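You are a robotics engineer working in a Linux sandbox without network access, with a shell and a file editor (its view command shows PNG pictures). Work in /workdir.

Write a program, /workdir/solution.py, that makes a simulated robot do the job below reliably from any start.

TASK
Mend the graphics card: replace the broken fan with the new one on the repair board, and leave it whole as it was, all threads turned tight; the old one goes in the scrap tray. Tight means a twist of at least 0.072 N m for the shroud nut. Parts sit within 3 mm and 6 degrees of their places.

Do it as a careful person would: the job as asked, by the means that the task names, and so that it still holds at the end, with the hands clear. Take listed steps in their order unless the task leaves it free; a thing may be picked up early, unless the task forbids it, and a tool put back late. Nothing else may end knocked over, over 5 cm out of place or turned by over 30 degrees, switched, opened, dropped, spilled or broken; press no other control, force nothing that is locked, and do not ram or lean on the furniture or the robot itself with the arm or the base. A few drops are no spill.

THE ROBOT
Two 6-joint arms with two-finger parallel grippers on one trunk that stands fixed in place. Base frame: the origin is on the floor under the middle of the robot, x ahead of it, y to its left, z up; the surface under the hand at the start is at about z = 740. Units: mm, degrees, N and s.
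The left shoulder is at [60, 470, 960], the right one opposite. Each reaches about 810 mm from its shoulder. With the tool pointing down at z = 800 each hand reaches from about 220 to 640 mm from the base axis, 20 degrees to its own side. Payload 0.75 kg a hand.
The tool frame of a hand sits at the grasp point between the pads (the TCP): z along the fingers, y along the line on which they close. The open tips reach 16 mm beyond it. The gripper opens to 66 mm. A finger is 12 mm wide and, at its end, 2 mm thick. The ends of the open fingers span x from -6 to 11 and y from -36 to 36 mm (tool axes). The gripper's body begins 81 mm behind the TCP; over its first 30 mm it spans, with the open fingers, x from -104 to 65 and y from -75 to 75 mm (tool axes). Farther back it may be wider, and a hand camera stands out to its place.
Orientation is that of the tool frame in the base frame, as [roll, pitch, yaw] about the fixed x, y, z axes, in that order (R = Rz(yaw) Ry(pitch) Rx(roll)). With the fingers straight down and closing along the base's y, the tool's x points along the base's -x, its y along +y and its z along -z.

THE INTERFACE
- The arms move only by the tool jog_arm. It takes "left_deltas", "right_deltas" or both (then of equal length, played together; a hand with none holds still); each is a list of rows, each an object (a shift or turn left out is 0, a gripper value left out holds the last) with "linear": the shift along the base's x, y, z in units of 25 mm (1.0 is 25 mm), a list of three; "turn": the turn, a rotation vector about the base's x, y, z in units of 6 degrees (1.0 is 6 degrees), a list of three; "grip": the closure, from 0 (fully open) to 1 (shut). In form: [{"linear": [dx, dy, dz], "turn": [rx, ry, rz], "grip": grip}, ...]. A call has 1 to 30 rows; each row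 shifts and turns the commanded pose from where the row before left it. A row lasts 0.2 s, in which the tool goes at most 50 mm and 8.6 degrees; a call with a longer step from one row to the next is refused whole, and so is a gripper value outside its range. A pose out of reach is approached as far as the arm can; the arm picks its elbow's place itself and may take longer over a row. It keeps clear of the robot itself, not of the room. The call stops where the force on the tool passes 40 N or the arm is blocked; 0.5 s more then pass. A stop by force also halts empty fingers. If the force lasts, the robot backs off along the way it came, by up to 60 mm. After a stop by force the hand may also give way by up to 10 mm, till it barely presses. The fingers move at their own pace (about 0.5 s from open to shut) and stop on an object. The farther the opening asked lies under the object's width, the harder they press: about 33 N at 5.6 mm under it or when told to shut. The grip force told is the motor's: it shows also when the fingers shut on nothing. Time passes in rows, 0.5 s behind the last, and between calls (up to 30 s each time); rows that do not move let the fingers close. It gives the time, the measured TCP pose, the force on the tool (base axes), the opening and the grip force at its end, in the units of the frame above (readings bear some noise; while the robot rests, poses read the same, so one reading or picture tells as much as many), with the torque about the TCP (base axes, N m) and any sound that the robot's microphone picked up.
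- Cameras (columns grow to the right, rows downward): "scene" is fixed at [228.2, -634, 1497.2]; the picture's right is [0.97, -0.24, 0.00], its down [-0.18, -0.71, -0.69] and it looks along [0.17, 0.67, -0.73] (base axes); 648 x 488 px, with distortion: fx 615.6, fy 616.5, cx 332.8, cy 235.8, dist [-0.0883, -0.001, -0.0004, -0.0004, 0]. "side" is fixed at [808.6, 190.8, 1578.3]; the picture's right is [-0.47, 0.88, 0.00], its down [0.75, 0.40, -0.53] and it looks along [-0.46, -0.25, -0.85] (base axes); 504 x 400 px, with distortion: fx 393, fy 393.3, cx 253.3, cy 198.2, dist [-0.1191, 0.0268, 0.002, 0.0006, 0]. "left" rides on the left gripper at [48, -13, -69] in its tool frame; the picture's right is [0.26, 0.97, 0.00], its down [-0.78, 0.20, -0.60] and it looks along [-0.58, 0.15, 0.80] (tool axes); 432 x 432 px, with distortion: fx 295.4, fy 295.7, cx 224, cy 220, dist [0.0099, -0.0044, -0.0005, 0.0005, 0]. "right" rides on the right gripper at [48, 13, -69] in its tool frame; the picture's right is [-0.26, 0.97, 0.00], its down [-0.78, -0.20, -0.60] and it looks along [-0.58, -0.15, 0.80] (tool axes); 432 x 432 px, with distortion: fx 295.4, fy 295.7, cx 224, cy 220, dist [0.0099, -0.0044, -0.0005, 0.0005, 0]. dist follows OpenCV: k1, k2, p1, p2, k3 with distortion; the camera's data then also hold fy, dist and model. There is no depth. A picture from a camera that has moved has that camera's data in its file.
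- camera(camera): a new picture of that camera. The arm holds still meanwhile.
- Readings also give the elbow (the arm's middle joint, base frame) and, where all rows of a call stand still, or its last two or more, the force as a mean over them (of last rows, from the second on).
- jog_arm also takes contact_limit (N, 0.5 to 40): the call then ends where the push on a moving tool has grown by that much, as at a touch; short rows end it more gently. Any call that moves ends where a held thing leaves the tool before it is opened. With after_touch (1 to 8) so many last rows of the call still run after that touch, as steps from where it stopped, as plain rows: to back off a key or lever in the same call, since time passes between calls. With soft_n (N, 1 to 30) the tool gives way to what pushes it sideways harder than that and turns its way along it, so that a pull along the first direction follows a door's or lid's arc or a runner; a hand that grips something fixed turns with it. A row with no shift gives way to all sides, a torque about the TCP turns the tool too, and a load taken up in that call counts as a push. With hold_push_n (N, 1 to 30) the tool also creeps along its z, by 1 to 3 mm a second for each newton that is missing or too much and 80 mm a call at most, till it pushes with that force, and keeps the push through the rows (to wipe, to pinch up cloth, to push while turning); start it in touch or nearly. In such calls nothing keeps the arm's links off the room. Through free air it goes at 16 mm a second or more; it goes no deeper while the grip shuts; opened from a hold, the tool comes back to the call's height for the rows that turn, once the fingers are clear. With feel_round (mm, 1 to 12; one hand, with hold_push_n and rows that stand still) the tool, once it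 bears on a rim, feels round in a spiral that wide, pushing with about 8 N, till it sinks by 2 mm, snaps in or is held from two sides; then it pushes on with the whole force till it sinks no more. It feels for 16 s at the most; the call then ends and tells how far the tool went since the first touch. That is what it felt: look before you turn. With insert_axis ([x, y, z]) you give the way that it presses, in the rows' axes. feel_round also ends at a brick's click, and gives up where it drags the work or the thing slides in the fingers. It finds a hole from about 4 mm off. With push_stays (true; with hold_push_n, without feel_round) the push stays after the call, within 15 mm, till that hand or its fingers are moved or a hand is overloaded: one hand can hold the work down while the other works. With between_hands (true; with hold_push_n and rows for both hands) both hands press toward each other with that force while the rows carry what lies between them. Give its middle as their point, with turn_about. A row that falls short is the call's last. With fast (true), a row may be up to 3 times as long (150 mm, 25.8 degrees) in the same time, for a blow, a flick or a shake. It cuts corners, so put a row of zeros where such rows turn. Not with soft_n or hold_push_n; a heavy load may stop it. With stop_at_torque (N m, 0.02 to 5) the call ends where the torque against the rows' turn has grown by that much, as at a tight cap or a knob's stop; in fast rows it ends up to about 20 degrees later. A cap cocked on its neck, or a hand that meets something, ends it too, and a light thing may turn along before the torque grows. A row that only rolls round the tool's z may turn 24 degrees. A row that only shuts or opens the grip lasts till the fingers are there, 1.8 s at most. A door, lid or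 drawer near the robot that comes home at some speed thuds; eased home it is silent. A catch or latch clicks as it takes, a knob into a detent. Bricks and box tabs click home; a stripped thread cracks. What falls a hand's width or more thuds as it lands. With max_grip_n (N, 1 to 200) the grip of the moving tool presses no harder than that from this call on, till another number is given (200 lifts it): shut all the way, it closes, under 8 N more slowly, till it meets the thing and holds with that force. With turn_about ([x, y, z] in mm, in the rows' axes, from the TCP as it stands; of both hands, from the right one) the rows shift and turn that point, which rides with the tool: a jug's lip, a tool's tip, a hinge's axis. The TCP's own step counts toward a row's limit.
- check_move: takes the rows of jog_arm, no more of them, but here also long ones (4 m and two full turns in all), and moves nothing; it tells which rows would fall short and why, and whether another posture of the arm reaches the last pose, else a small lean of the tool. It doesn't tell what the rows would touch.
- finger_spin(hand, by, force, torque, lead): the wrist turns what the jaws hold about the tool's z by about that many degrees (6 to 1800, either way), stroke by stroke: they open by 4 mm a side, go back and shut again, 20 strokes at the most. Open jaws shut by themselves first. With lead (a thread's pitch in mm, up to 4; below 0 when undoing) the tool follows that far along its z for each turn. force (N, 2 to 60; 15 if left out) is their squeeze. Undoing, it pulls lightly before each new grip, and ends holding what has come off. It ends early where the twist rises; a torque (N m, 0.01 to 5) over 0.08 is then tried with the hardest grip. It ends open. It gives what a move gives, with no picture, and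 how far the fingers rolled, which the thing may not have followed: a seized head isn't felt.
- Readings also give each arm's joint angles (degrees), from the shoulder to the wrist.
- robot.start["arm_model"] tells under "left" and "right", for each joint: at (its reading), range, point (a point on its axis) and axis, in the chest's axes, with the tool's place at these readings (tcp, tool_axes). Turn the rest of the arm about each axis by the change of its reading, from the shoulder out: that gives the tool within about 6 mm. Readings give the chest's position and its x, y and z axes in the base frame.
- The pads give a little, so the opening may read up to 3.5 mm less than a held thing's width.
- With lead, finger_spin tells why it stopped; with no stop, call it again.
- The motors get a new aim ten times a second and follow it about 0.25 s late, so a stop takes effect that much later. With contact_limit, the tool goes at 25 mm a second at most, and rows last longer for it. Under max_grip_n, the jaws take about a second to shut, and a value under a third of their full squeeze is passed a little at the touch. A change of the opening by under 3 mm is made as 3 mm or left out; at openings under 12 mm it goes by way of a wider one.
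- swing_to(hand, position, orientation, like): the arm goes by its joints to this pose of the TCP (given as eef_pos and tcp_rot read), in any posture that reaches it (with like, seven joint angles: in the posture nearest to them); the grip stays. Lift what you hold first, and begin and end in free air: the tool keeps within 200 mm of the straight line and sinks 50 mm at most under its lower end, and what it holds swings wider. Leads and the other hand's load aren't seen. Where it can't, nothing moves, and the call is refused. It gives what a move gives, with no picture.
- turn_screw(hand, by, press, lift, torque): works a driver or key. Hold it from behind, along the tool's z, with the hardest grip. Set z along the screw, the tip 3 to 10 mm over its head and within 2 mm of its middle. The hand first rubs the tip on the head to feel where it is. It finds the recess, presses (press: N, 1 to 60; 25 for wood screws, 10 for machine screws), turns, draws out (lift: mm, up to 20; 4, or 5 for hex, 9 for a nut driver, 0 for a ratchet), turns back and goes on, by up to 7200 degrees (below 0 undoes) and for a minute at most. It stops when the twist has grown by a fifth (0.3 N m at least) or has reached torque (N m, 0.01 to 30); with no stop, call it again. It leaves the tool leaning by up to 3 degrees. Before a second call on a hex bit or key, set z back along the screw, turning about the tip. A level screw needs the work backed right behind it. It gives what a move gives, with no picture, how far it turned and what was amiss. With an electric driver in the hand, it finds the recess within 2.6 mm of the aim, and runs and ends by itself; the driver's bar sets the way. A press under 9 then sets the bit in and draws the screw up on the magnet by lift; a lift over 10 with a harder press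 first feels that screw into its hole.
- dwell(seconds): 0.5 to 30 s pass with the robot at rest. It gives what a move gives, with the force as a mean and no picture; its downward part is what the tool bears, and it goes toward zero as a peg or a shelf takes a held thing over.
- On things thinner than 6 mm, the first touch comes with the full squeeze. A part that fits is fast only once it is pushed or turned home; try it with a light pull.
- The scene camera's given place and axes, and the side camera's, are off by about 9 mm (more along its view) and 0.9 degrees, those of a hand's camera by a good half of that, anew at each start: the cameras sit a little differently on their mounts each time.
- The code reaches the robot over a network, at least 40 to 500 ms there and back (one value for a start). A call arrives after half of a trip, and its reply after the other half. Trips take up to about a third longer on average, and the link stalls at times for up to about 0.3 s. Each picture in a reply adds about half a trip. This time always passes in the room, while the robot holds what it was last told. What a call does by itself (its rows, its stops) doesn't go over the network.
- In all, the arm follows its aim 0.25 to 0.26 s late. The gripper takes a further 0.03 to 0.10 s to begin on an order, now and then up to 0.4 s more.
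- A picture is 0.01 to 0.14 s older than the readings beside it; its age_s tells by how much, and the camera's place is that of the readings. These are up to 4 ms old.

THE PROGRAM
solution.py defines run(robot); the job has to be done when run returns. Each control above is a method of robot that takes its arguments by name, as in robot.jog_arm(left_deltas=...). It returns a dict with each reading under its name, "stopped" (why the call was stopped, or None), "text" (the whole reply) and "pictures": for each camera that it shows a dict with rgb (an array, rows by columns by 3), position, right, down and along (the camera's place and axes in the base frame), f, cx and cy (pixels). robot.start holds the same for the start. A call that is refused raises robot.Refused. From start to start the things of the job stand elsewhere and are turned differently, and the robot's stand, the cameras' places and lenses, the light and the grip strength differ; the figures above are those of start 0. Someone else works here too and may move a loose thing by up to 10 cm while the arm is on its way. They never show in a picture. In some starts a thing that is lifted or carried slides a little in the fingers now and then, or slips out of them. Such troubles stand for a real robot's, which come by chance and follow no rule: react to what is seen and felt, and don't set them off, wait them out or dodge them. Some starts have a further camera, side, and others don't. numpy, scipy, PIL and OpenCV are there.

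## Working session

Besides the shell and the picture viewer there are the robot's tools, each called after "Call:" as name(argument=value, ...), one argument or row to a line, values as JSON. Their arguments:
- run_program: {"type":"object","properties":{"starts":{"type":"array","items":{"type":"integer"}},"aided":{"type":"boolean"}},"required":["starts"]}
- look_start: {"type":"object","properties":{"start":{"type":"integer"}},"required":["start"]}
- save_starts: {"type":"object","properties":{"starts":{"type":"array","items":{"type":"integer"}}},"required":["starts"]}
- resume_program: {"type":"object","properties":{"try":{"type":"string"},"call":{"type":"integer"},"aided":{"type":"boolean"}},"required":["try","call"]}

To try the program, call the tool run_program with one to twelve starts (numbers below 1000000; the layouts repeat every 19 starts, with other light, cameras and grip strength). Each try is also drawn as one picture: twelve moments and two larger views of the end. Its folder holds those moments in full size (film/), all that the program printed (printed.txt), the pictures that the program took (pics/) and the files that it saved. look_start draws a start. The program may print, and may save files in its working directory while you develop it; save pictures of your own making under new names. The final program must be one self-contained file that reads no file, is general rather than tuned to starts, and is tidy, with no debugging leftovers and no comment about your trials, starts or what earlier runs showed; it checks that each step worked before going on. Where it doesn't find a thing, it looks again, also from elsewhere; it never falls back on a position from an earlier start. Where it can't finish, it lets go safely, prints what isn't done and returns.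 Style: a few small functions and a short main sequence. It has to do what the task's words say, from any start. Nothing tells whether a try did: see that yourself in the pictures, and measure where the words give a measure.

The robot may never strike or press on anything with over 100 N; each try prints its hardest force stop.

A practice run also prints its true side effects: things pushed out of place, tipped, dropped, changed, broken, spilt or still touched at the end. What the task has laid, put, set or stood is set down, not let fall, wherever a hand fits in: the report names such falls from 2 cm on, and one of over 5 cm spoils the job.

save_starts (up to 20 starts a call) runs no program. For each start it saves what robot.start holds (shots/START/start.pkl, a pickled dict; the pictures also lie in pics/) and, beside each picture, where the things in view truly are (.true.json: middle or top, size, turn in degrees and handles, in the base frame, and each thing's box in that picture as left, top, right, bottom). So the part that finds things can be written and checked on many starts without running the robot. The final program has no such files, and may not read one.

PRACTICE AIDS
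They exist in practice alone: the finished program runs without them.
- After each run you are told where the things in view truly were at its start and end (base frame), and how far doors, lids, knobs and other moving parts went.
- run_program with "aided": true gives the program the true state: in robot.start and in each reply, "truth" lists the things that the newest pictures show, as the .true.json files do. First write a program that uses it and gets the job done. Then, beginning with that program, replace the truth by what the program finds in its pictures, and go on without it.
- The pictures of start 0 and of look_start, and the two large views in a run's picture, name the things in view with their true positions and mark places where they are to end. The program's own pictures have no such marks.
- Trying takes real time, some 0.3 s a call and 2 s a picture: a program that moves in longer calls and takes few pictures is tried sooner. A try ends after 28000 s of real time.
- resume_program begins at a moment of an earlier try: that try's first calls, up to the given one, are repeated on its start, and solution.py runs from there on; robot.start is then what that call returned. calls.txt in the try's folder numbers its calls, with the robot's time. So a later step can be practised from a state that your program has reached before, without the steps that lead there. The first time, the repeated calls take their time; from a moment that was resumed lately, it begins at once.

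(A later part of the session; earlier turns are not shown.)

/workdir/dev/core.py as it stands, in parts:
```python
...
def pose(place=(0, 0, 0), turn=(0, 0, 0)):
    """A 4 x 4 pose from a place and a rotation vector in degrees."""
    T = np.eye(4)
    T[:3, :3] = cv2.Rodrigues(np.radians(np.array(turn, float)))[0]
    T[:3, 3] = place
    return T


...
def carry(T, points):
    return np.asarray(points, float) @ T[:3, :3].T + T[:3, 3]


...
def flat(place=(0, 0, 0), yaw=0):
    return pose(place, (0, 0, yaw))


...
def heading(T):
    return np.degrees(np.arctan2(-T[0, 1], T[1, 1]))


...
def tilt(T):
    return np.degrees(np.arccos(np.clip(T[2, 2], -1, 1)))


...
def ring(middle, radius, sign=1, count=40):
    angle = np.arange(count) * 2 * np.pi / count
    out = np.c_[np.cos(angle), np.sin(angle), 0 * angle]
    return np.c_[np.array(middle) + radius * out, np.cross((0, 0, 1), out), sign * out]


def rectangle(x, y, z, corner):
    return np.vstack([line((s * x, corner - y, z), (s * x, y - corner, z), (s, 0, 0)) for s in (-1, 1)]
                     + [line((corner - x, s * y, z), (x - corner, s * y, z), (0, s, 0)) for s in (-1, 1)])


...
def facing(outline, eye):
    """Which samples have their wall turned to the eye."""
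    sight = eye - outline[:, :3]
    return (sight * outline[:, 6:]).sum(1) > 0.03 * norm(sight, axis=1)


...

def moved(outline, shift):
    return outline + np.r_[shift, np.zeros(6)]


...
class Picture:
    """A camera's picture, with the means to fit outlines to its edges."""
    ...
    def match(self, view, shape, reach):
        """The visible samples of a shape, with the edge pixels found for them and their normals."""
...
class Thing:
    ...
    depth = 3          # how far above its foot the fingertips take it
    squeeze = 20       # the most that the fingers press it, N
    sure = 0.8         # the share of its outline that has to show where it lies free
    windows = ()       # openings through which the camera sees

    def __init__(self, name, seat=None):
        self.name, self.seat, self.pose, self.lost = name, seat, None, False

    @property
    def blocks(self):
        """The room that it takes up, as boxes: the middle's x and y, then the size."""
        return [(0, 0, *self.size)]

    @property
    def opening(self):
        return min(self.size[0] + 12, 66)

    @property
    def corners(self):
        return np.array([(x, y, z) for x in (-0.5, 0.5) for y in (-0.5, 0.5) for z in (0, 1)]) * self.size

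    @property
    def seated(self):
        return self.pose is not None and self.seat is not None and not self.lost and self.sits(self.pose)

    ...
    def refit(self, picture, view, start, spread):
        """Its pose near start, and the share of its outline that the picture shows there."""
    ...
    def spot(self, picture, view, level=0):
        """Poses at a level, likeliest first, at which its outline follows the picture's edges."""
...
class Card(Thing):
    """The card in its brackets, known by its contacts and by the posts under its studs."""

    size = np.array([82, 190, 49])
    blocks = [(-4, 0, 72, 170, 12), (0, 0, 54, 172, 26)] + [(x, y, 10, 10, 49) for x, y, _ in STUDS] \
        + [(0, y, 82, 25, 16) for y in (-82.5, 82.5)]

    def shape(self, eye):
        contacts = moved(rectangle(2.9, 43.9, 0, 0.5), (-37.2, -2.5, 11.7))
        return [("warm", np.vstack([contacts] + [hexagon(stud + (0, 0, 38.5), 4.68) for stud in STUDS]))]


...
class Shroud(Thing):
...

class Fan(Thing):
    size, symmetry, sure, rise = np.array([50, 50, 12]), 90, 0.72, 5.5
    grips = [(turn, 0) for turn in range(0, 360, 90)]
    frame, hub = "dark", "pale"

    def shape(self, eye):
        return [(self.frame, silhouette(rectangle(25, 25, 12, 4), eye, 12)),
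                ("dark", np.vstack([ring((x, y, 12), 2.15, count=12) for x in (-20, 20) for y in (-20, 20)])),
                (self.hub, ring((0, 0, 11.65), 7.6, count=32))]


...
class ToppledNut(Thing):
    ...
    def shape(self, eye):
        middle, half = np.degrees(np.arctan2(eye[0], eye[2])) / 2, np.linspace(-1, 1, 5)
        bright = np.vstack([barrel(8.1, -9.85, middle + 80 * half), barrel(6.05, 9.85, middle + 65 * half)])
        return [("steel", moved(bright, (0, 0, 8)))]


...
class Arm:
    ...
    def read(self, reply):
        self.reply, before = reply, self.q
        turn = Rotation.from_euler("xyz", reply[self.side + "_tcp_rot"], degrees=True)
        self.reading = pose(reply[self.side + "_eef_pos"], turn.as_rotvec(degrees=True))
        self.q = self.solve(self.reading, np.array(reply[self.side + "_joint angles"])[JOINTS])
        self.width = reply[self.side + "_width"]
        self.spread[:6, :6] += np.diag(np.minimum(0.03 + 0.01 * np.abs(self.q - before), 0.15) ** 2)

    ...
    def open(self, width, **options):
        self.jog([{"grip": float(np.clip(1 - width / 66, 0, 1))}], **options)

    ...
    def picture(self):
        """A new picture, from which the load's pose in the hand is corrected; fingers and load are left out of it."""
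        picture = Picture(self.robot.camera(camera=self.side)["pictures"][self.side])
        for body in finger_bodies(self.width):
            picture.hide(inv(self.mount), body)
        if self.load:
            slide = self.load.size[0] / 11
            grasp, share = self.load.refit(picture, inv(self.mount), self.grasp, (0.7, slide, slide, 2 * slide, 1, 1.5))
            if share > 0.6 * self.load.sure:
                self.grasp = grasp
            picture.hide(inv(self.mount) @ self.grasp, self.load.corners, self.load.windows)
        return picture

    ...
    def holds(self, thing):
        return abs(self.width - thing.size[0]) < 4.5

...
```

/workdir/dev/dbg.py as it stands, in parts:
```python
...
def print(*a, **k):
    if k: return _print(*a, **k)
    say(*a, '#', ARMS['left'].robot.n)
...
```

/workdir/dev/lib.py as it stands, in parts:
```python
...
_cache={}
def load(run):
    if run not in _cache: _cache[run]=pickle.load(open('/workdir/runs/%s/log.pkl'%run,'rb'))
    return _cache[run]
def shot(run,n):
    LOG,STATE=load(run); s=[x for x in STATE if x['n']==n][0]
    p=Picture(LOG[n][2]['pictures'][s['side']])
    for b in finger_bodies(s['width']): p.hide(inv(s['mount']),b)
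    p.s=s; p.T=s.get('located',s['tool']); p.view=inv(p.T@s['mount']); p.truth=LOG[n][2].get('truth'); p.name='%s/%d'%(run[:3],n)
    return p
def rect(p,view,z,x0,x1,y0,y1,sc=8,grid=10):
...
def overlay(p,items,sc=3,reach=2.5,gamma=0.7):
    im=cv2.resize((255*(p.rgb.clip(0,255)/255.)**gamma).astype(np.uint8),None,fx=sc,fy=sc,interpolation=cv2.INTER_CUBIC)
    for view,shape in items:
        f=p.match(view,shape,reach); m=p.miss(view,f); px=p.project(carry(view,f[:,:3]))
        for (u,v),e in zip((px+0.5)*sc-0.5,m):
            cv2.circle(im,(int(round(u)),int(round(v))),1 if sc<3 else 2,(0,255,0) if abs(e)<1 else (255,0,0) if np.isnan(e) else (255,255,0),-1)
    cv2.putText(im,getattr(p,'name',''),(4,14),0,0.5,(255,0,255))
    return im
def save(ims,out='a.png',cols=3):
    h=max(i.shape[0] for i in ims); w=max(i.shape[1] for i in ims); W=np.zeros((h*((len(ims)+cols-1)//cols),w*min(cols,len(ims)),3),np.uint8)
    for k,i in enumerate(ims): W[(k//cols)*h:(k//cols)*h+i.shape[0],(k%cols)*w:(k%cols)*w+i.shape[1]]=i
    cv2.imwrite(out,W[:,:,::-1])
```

View /workdir/dev/o.png

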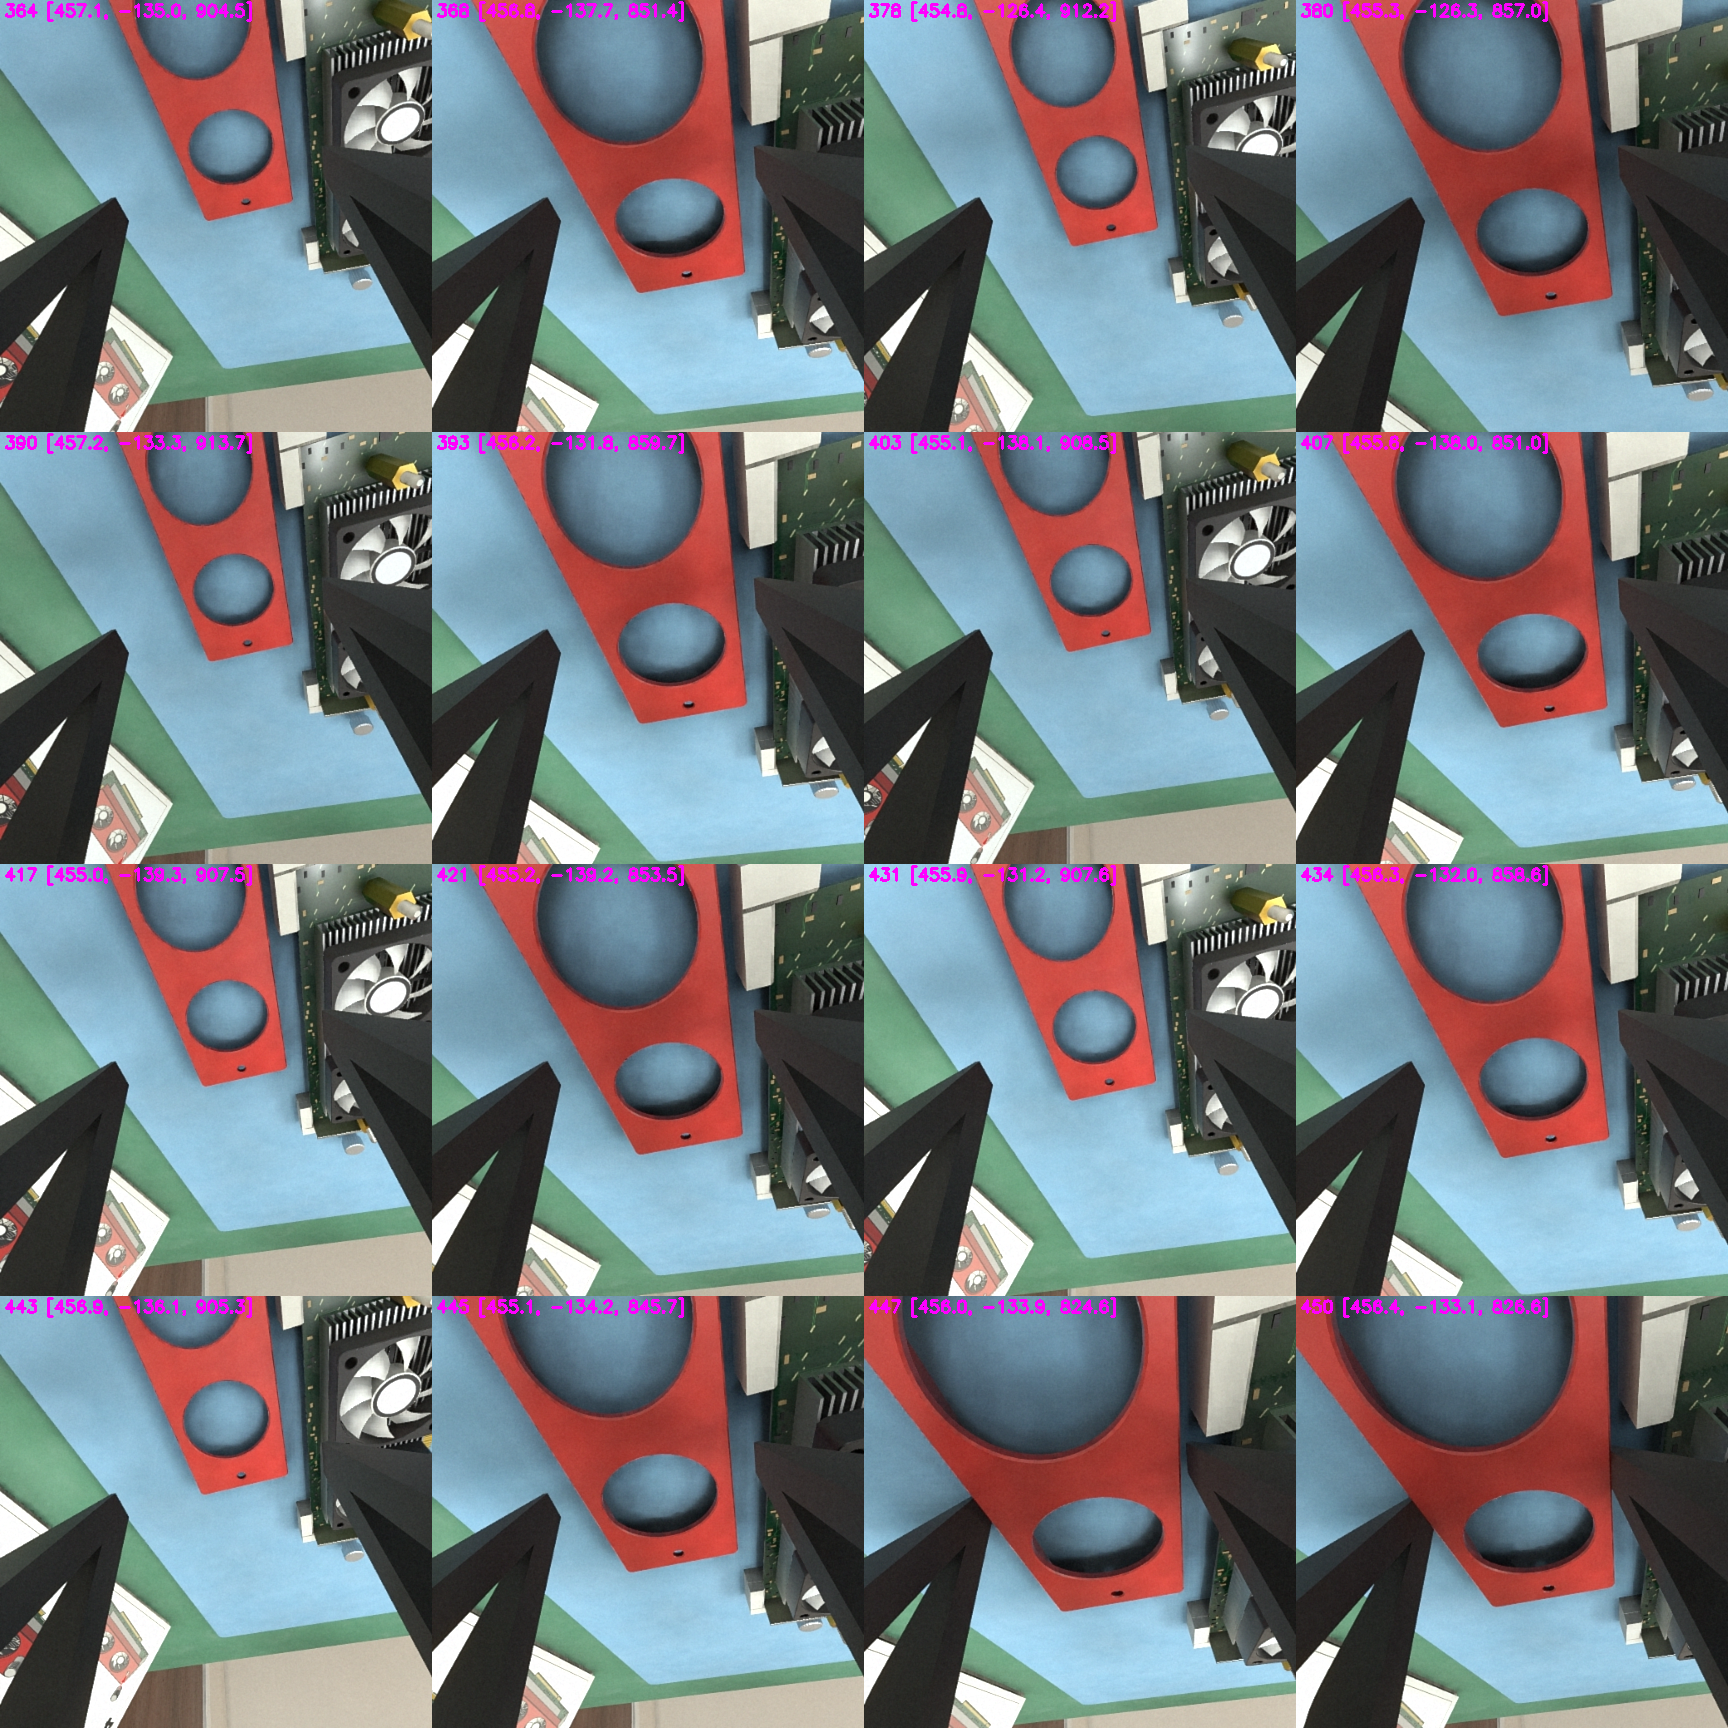

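```bash
cd /workdir; cat dev/lib.py | head -80; cat dev/mp.py
```

```text
import pickle, sys, os
exec(open('/workdir/dev/core.py').read())
np.set_printoptions(precision=2, suppress=True, linewidth=200)
_cache={}
def load(run):
    if run not in _cache: _cache[run]=pickle.load(open('/workdir/runs/%s/log.pkl'%run,'rb'))
    return _cache[run]
def shot(run,n):
    LOG,STATE=load(run); s=[x for x in STATE if x['n']==n][0]
    p=Picture(LOG[n][2]['pictures'][s['side']])
    for b in finger_bodies(s['width']): p.hide(inv(s['mount']),b)
    p.s=s; p.T=s.get('located',s['tool']); p.view=inv(p.T@s['mount']); p.truth=LOG[n][2].get('truth'); p.name='%s/%d'%(run[:3],n)
    return p
def rect(p,view,z,x0,x1,y0,y1,sc=8,grid=10):
    xs=np.arange(x0,x1,1/sc); ys=np.arange(y1,y0,-1/sc); X,Y=np.meshgrid(xs,ys)
    px=p.project(carry(view,np.c_[X.ravel(),Y.ravel(),np.full(X.size,z)])).astype(np.float32).reshape(*X.shape,2)
    im=cv2.remap(p.rgb,px[...,0],px[...,1],cv2.INTER_CUBIC); im=(255*(im.clip(0,255)/255.)**0.7).astype(np.uint8); o=im.copy()
    if grid:
        for x in range(int(np.ceil(x0/grid))*grid,int(x1),grid):
            cv2.line(o,(int((x-x0)*sc),0),(int((x-x0)*sc),o.shape[0]),(255,0,255),1); cv2.putText(im,str(x),(int((x-x0)*sc)+2,12),0,0.4,(255,0,255))
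        for y in range(int(np.ceil(y0/grid))*grid,int(y1),grid):
            cv2.line(o,(0,int((y1-y)*sc)),(o.shape[1],int((y1-y)*sc)),(255,0,255),1); cv2.putText(im,str(y),(2,int((y1-y)*sc)-2),0,0.4,(255,0,255))
    return cv2.addWeighted(im,0.65,o,0.35,0)
def overlay(p,items,sc=3,reach=2.5,gamma=0.7):
    im=cv2.resize((255*(p.rgb.clip(0,255)/255.)**gamma).astype(np.uint8),None,fx=sc,fy=sc,interpolation=cv2.INTER_CUBIC)
    for view,shape in items:
        f=p.match(view,shape,reach); m=p.miss(view,f); px=p.project(carry(view,f[:,:3]))
        for (u,v),e in zip((px+0.5)*sc-0.5,m):
            cv2.circle(im,(int(round(u)),int(round(v))),1 if sc<3 else 2,(0,255,0) if abs(e)<1 else (255,0,0) if np.isnan(e) else (255,255,0),-1)
    cv2.putText(im,getattr(p,'name',''),(4,14),0,0.5,(255,0,255))
    return im
def save(ims,out='a.png',cols=3):
    h=max(i.shape[0] for i in ims); w=max(i.shape[1] for i in ims); W=np.zeros((h*((len(ims)+cols-1)//cols),w*min(cols,len(ims)),3),np.uint8)
    for k,i in enumerate(ims): W[(k//cols)*h:(k//cols)*h+i.shape[0],(k%cols)*w:(k%cols)*w+i.shape[1]]=i
    cv2.imwrite(out,W[:,:,::-1])
import sys,glob,json,cv2,numpy as np
run=sys.argv[1]; a,b=int(sys.argv[2]),int(sys.argv[3]); cols=int(sys.argv[4]) if len(sys.argv)>4 else 4
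d='/workdir/runs/'+run
cams=[int(l.split()[0]) for l in open(d+'/calls.txt') if 'camera' in l]
pics=[p for p in sorted(glob.glob(d+'/pics/*.png')) if not p.split('/')[-1].startswith('000')]
print(len(cams),len(pics)); ims=[]
for n,p in zip(cams,pics):
    if a<=n<=b:
        im=cv2.imread(p); pos=json.load(open(p[:-3]+'json'))['position']; cv2.putText(im,'%d %s'%(n,pos),(4,16),0,0.55,(255,0,255),2); ims.append(im)
W=np.zeros((432*((len(ims)+cols-1)//cols),432*cols,3),np.uint8)
for k,i in enumerate(ims): W[k//cols*432:k//cols*432+432,k%cols*432:k%cols*432+432]=i
cv2.imwrite('/workdir/dev/o.png',W)
```

```bash
cd /workdir/dev; cat > t80.py <<'E'
from lib import *
run='057_start297'
LOG,STATE=load(run)
ns=[(s['n'],s['side'],np.round((s['tool']@s['mount'])[:3,3])) for s in STATE if s['n']<50 or 260<s['n']<365]
print(ns)
ims=[]
for n in [s['n'] for s in STATE if 'located' in s and s['n']<50][1:7]:
    p=shot(run,n); ims.append(rect(p,p.view,16,-60,60,-110,110,4))
save(ims,'o.png',3)
E
python3 t80.py
```

```text
[(13, 'left', array([-20.,  81., 264.])), (15, 'left', array([ 16.,  68., 248.])), (16, 'left', array([-17., 104., 248.])), (18, 'left', array([-12., 206., 173.])), (20, 'left', array([-15., 143., 177.])), (22, 'left', array([-15.,  85., 177.])), (26, 'right', array([-16., -85., 263.])), (28, 'right', array([  30., -106.,  245.])), (29, 'right', array([-11., -74., 245.])), (31, 'right', array([ -10., -207.,  179.])), (33, 'right', array([ -16., -146.,  175.])), (35, 'right', array([-16., -86., 174.])), (37, 'right', array([-14., -86., 176.])), (40, 'right', array([   4., -315.,  268.])), (42, 'right', array([  49., -301.,  209.])), (46, 'left', array([  4., 311., 264.])), (48, 'left', array([-76., 288., 183.])), (266, 'right', array([  61., -138.,  268.])), (268, 'right',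 array([  62., -122.,  219.])), (272, 'right', array([-11., -15., 193.])), (275, 'right', array([-14., -14., 138.])), (278, 'right', array([-15., -14., 113.])), (281, 'right', array([-13., -14., 118.])), (285, 'right', array([-13., -13., 147.])), (294, 'right', array([-13., -20., 190.])), (296, 'right', array([-14., -19., 136.])), (300, 'right', array([-14., -19., 110.])), (303, 'right', array([-14., -19., 110.])), (306, 'right', array([-15., -19., 146.])), (311, 'right', array([  49., -301.,  128.])), (312, 'right', array([  49., -303.,  127.])), (315, 'right', array([  47., -287.,   97.])), (320, 'right', array([  47., -287.,  118.])), (323, 'right', array([  47., -288.,  158.])), (328, 'left', array([-43., 270., 167.])), (331, 'left', array([-44., 272., 110.])), (333, 'left', array([-44., 272.,  85.])), (336, 'left', array([-45., 272.,  85.])), (339, 'left', array([-41., 269., 121.])), (343, 'left', array([-18.,  73., 149.])), (347, 'left', array([-15.,  73., 118.])), (353, 'left', array([-16.,  72., 111.])), (357, 'left', array([-15.,  70., 143.])), (364, 'right', array([  63., -111.,  156.]))]
```

View /workdir/dev/o.png

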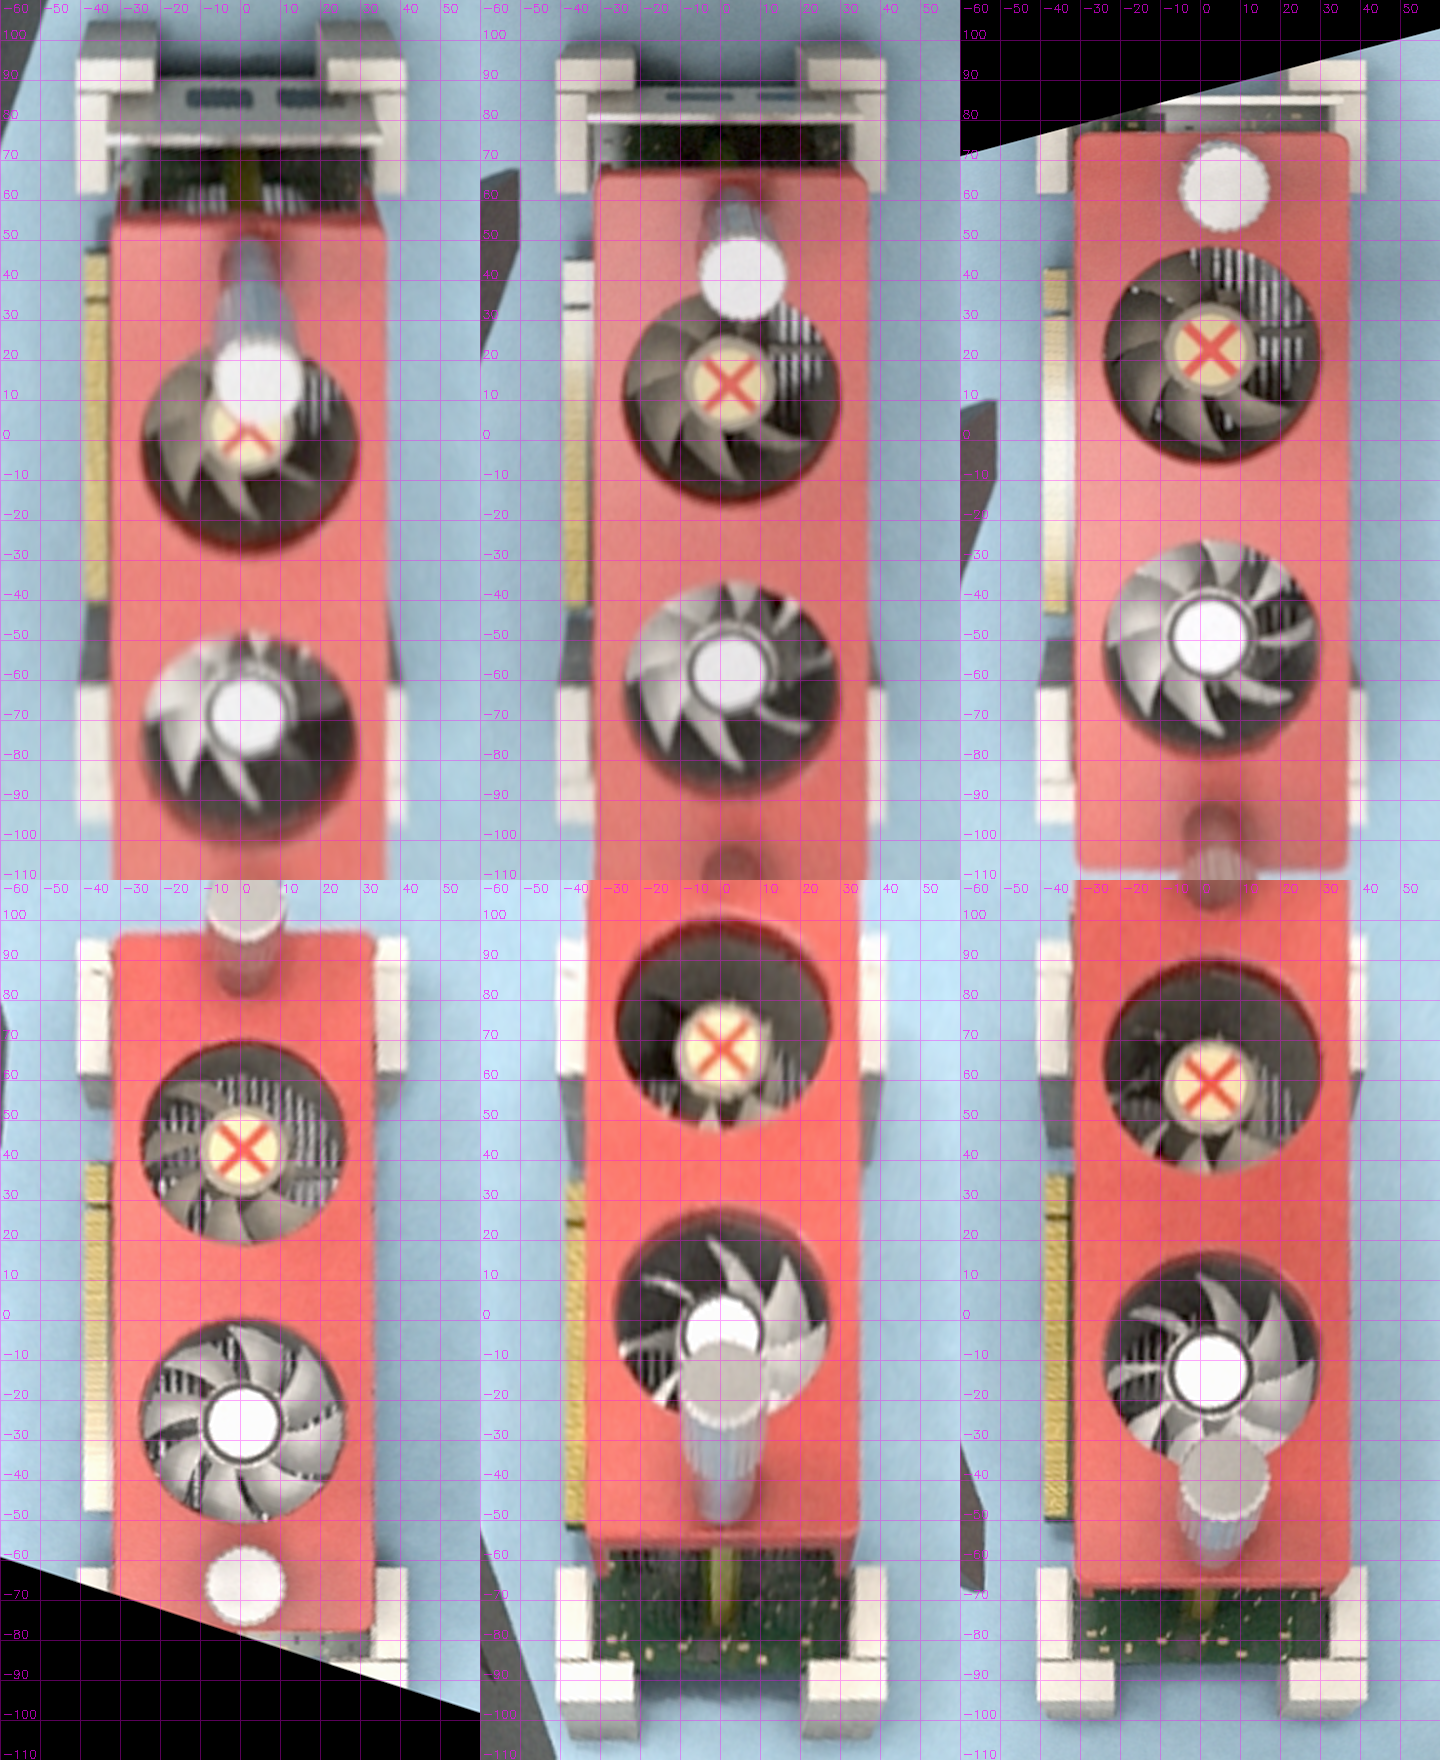

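```bash
cd /workdir/dev; python3 - <<'E'
s=open('core.py').read()
s=s.replace("[(0, y, 82, 25, 16) for y in (-82.5, 82.5)]","[(0, y, 83, 34, 16) for y in (-78.5, 78.5)]")
open('core.py','w').write(s)
E
grep -H "DROPPED" ../runs/057_start*/log.txt | cut -c9-150
cat > t81.py <<'E'
from lib import *
import glob,re
ims=[]; cases=[]
for f in sorted(glob.glob('/workdir/runs/057_start*/log.txt')):
    run=f.split('/')[-2]
    for l in open(f):
        m=re.match(r'DROPPED shroud at .*\[\((.*)\)\] # (\d+)',l)
        if m and int(m.group(1).split(',')[-1])>8:
            LOG,STATE=load(run); ns=[s['n'] for s in STATE if s['n']>int(m.group(2)) and not s['load']][:3]
            cases.append((run,ns,m.group(1)))
            p=shot(run,ns[0]); im=p.rgb.clip(0,255).astype(np.uint8).copy(); cv2.putText(im,'%s %d %s'%(run[9:],ns[0],m.group(1)),(4,14),0,0.5,(255,0,255),2); ims.append(im)
pickle.dump(cases,open('bad.pkl','wb')); print(cases)
save(ims,'o.png',4)
E
python3 t81.py
```

```text
057_start291/log.txt:DROPPED shroud at [-10.08   1.65  69.18] [(372, -77, 784, -90, 27)] # 252
057_start292/log.txt:DROPPED shroud at [17.31 15.65 69.13] [(475, 93, 754, -86, 180)] # 253
057_start292/log.txt:DROPPED shroud at [28.06 22.82 70.47] [(479, 87, 754, -92, 0)] # 412
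057_start293/log.txt:DROPPED shroud at [39.65 -1.2  69.96] [(382, -131, 773, -89, 44)] # 255
057_start294/log.txt:DROPPED shroud at [ 1.   -1.09 66.25] [(342, 21, 783, -90, 0)] # 249
057_start294/log.txt:DROPPED shroud at [76.56 17.58 47.58] [(419, 40, 754, -90, 0)] # 394
057_start295/log.txt:DROPPED shroud at [89.38 72.86 39.69] [(483, 94, 754, -90, 0)] # 262
057_start296/log.txt:DROPPED shroud at [39.16 -3.71 69.89] [(327, -31, 773, -91, 44)] # 250
057_start297/log.txt:DROPPED shroud at [ 74.16 -55.65  48.07] [(468, -83, 754, -90, 0)] # 260
057_start297/log.txt:DROPPED shroud at [ 65.02 -45.11  59.1 ] [(461, -73, 763, -89, 17)] # 460
057_start298/log.txt:DROPPED shroud at [-42.66   1.17  68.53] [(351, -77, 773, -89, 44)] # 263
057_start299/log.txt:DROPPED shroud at [25.93 18.85 70.34] [(478, 48, 754, -85, 180)] # 260
057_start299/log.txt:DROPPED shroud at [37.3  12.11 67.79] [(435, 29, 775, -90, 129)] # 399
057_start312/log.txt:DROPPED shroud at [101.84  59.76  32.31] [(446, -67, 754, -92, 0)] # 373
057_start313/log.txt:DROPPED shroud at [41.21 12.91 71.18] [(445, 35, 754, -88, 180)] # 256
057_start313/log.txt:DROPPED shroud at [97.59 16.95 41.39] [(441, 34, 754, -88, 180)] # 406
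057_start314/log.txt:DROPPED shroud at [31.52 24.39 67.02] [(427, 46, 773, -90, 44)] # 249
[('057_start291', [258, 261, 264], '372, -77, 784, -90, 27'), ('057_start292', [259, 261, 264], '475, 93, 754, -86, 180'), ('057_start293', [261, 264, 267], '382, -131, 773, -89, 44'), ('057_start296', [256, 260, 264], '327, -31, 773, -91, 44'), ('057_start297', [466, 469, 472], '461, -73, 763, -89, 17'), ('057_start298', [269, 272, 275], '351, -77, 773, -89, 44'), ('057_start299', [266, 269, 271], '478, 48, 754, -85, 180'), ('057_start299', [405, 407, 410], '435, 29, 775, -90, 129'), ('057_start313', [262, 264, 267], '445, 35, 754, -88, 180'), ('057_start313', [412, 414, 417], '441, 34, 754, -88, 180'), ('057_start314', [255, 258, 261], '427, 46, 773, -90, 44')]
```

View /workdir/dev/o.png

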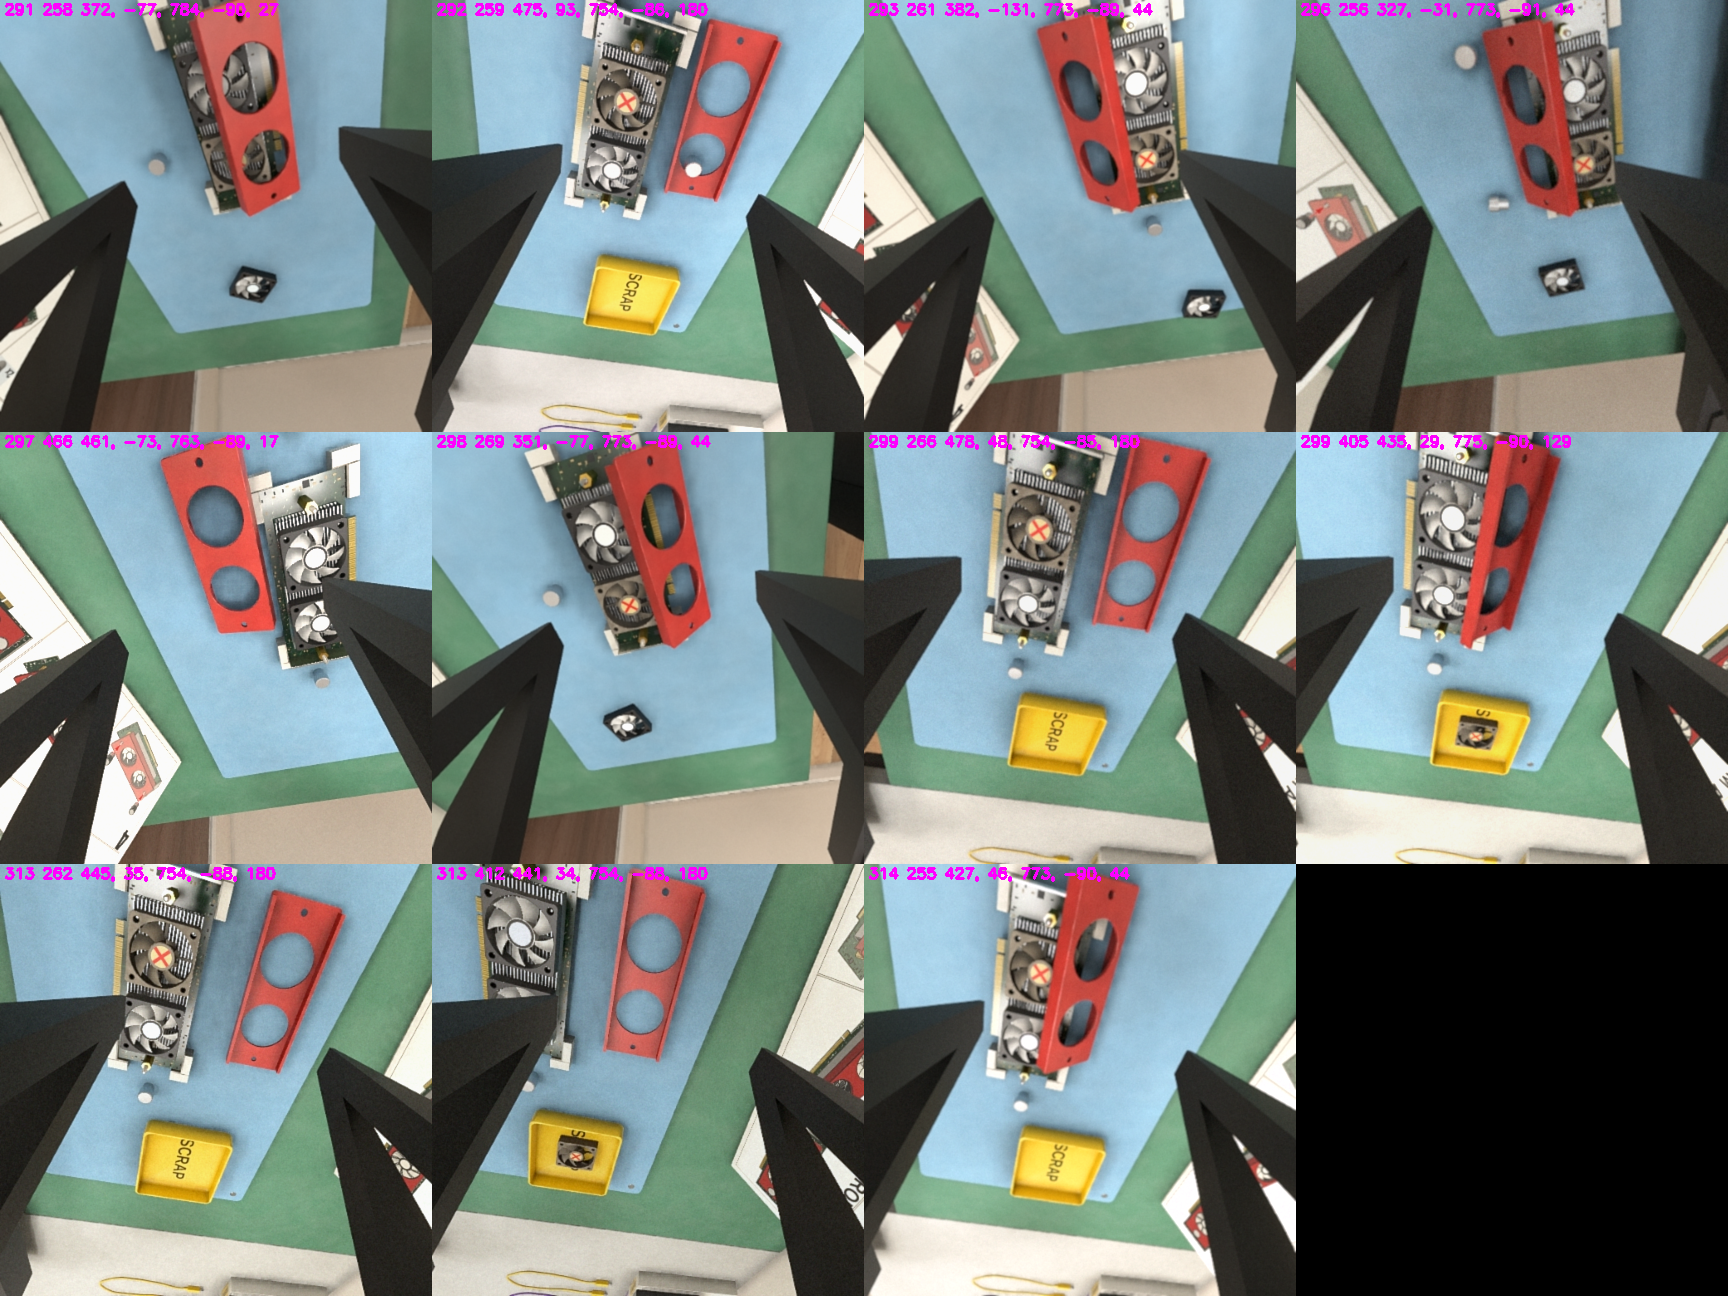

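```bash
cd /workdir/dev; cp core.py core_v15.py; cp job.py job_v15.py; python3 - <<'E'
s=open('core.py').read()
s=s.replace('''def moved(outline, shift):
    return outline + np.r_[shift, np.zeros(6)]
''','''def moved(outline, T):
    return outline @ np.kron(np.eye(3), T[:3, :3].T) + np.r_[T[:3, 3], np.zeros(6)]
''')
s=s.replace("(-37.2, -2.5, 11.7))","flat((-37.2, -2.5, 11.7)))").replace("moved(bright, (0, 0, 8))","moved(bright, flat((0, 0, 8)))")
s=s.replace('''    @property
    def opening(self):
        return min(self.size[0] + 12, 66)
''','''    @property
    def width(self):
        """What it measures between the fingers."""
        return self.size[0]

    @property
    def opening(self):
        return min(self.width + 12, 66)
''')
s=s.replace("slide = self.load.size[0] / 11","slide = self.load.width / 11").replace("abs(self.width - thing.size[0]) < 4.5","abs(self.width - thing.width) < 4.5")
s=s.replace('''class Fan(Thing):
''','''class LeaningShroud(Shroud):
    """The shroud with its side towards -y propped up. It is taken by the bar between its windows."""

    size, symmetry, sure, width, opening, depth = np.array([156, 58, 26]), 360, 1, 19, 44, 18
    upright = pose((0, -6, 14.5), (-30, 0, 0)) @ flat(yaw=90)   # the shroud's own frame
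    windows = ()

    def shape(self, eye):
        return [(layer, moved(outline, self.upright)) for layer, outline in super().shape(carry(inv(self.upright), eye))]


class UpturnedShroud(Shroud):
    sure = 1

    def shape(self, eye):
        outline = np.vstack([rectangle(29.05, 78.1, 2.5, 4)] + [ring((0, y, 2.5), 22.85, -1) for y in (-31, 31)])
        outline[np.abs(outline[:, 0]) > 29, 2] = 13
        outline[facing(outline, eye), 2] = 0
        return [("red", outline)]


class Fan(Thing):
''',1)
open('core.py','w').write(s)
E
cat > t82.py <<'E'
from lib import *
import time
from multiprocessing import Pool
cases=pickle.load(open('bad.pkl','rb'))
import glob,re
for f in sorted(glob.glob('/workdir/runs/057_start*/log.txt')):
    run=f.split('/')[-2]
    for l in open(f):
        m=re.match(r'DROPPED shroud at .*\[\((.*)\)\] # (\d+)',l)
        if m and int(m.group(1).split(',')[-1])<=8:
            LOG,STATE=load(run); cases.append((run,[s['n'] for s in STATE if s['n']>int(m.group(2)) and not s['load']][:3],m.group(1)))
def do(c):
    cv2.setNumThreads(1)
    run,ns,tr=c; out=['%s %s'%(run,tr)]
    for n in ns[:1]:
        p=shot(run,n)
        for th in (Shroud('s'),LeaningShroud('l'),UpturnedShroud('u')):
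            t=time.process_time(); res=[]
            for level in (0,28):
                for g in th.spot(p,p.view,level):
                    T,sh=th.refit(p,p.view,g,(3,3,3,2,2,3)); res.append((sh,level,T))
            sh,level,T=max(res,key=lambda r:r[0])
            out.append('   %d %s %.2f lvl %d at %s tilt %.0f head %.0f  %.0fs'%(n,th.name,sh,level,T[:3,3],tilt(T),heading(T),time.process_time()-t))
    return '\n'.join(out)
with Pool(6) as P:
    for o in P.imap(do,cases): print(o)
E
nproc; OMP_NUM_THREADS=1 timeout 560 python3 t82.py
```

```text
2
```

```bash
cd /workdir/dev; pkill -f t82.py; free -g | head -2; sed -i 's/^with Pool(6) as P:/if 1:/; s/for o in P.imap(do,cases): print(o)/for o in map(do,cases): print(o,flush=True); _cache.clear()/; s/^from lib import \*/from lib import *\nfrom lib import _cache/' t82.py; sed -i "s/if s\['n'\]>int(m.group(2)) and not s\['load'\]\]\[:3\],m.group(1)))/if s['n']>int(m.group(2)) and not s['load']][:3],m.group(1))); _cache.clear()/" t82.py; OMP_NUM_THREADS=1 OPENBLAS_NUM_THREADS=1 timeout 570 python3 t82.py
```

```text
               total        used        free      shared  buff/cache   available
Mem:               3           0           3           0           0           3
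057_start291 372, -77, 784, -90, 27
   258 s 0.47 lvl 28 at [-19.84   1.97  20.08] tilt 0 head -0  21s
   258 l 0.68 lvl 0 at [-26.14  11.58  -0.49] tilt 2 head 90  36s
   258 u 0.40 lvl 28 at [-19.93   2.13  20.09] tilt 0 head -0  21s
057_start292 475, 93, 754, -86, 180
   259 s 0.74 lvl 0 at [80.96 26.37 -1.69] tilt 2 head 4  20s
   259 l 0.43 lvl 0 at [  29.32 -220.71    0.77] tilt 0 head 90  36s
   259 u 0.87 lvl 0 at [82.73 21.29 -5.03] tilt 3 head 3  20s
057_start293 382, -131, 773, -89, 44
   261 s 0.42 lvl 28 at [42.9  -3.41 29.91] tilt 1 head 0  19s
   261 l 0.51 lvl 0 at [38.33 -2.53 -0.08] tilt 2 head 90  38s
   261 u 0.44 lvl 0 at [-6.96 18.05 11.7 ] tilt 2 head -1  21s
057_start296 327, -31, 773, -91, 44
   256 s 0.51 lvl 0 at [-10.41  20.94  -3.1 ] tilt 1 head -0  20s
   256 l 0.32 lvl 28 at [35.05 -9.29 26.93] tilt 0 head 89  38s
   256 u 0.43 lvl 0 at [-11.43  26.98  -6.37] tilt 4 head -1  23s
057_start297 461, -73, 763, -89, 17
   466 s 0.47 lvl 28 at [ 0.62 -7.16 30.51] tilt 2 head -0  21s
   466 l 0.66 lvl 0 at [ 72.12 -44.81  -1.86] tilt 0 head -89  37s
   466 u 0.50 lvl 0 at [ 67.83 -44.52   2.22] tilt 2 head 0  22s
057_start298 351, -77, 773, -89, 44
   269 s 0.52 lvl 0 at [-39.12   1.73 -12.14] tilt 3 head 1  19s
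   269 l 0.58 lvl 0 at [-37.04   1.98  -0.91] tilt 2 head -89  38s
   269 u 0.45 lvl 0 at [-39.25   1.99 -11.83] tilt 3 head 1  22s
```

```bash
cd /workdir/dev; cat > t83.py <<'E'
from lib import *
from lib import _cache
import glob,re
data=[]
for f in sorted(glob.glob('/workdir/runs/057_start*/log.txt')):
    run=f.split('/')[-2]
    for l in open(f):
        m=re.match(r'DROPPED shroud at .*\[\((.*)\)\] # (\d+)',l)
        if m:
            LOG,STATE=load(run); n=[s['n'] for s in STATE if s['n']>int(m.group(2)) and not s['load']][0]
            p=shot(run,n); G={th.name:list(th.spot(p,p.view,0))[:2] for th in (Shroud('s'),LeaningShroud('l'),UpturnedShroud('u'))}
            data.append((run,n,m.group(1),LOG[n][2]['pictures'][p.s['side']],p.hidden,p.view,G)); print(run,n,flush=True)
    _cache.clear()
pickle.dump(data,open('bad2.pkl','wb'))
E
time timeout 570 python3 t83.py | tail -1
cat > t84.py <<'E'
from lib import *
data=pickle.load(open('bad2.pkl','rb')); ims=[]
PLAY={'s':0,'l':(3,3,4,12,3,0),'u':(2,4,3,0,0,0)}
for run,n,tr,d,hid,view,G in data:
    p=Picture(d); p.hidden=hid; print(run,n,tr); best=[]
    for th in (Shroud('s'),LeaningShroud('l'),UpturnedShroud('u')):
        T,sh=max((th.refit(p,view,g,np.add((3,3,3,2,2,3),PLAY[th.name])) for g in G[th.name]),key=lambda r:r[1])
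        print('    %s %.2f at %s tilt %.0f head %.0f'%(th.name,sh,T[:3,3],tilt(T),heading(T)),'guess',G[th.name][0][:2,3],'%.0f'%heading(G[th.name][0])); best.append((sh,th,T))
    sh,th,T=max(best,key=lambda b:b[0]); p.name='%s %s'%(run[9:],th.name); ims.append(overlay(p,[(view@T,th.shape)],2)[:520,250:760])
save(ims[:12],'o.png',4)
E
time python3 t84.py
```

```text
057_start313 262
real	9m30.037s
user	8m50.376s
sys	0m13.905s
Traceback (most recent call last):
  File "/workdir/dev/t84.py", line 2, in <module>
    data=pickle.load(open('bad2.pkl','rb')); ims=[]
                     ~~~~^^^^^^^^^^^^^^^^^
FileNotFoundError: [Errno 2] No such file or directory: 'bad2.pkl'

real	0m1.951s
user	0m0.936s
sys	0m0.151s
```

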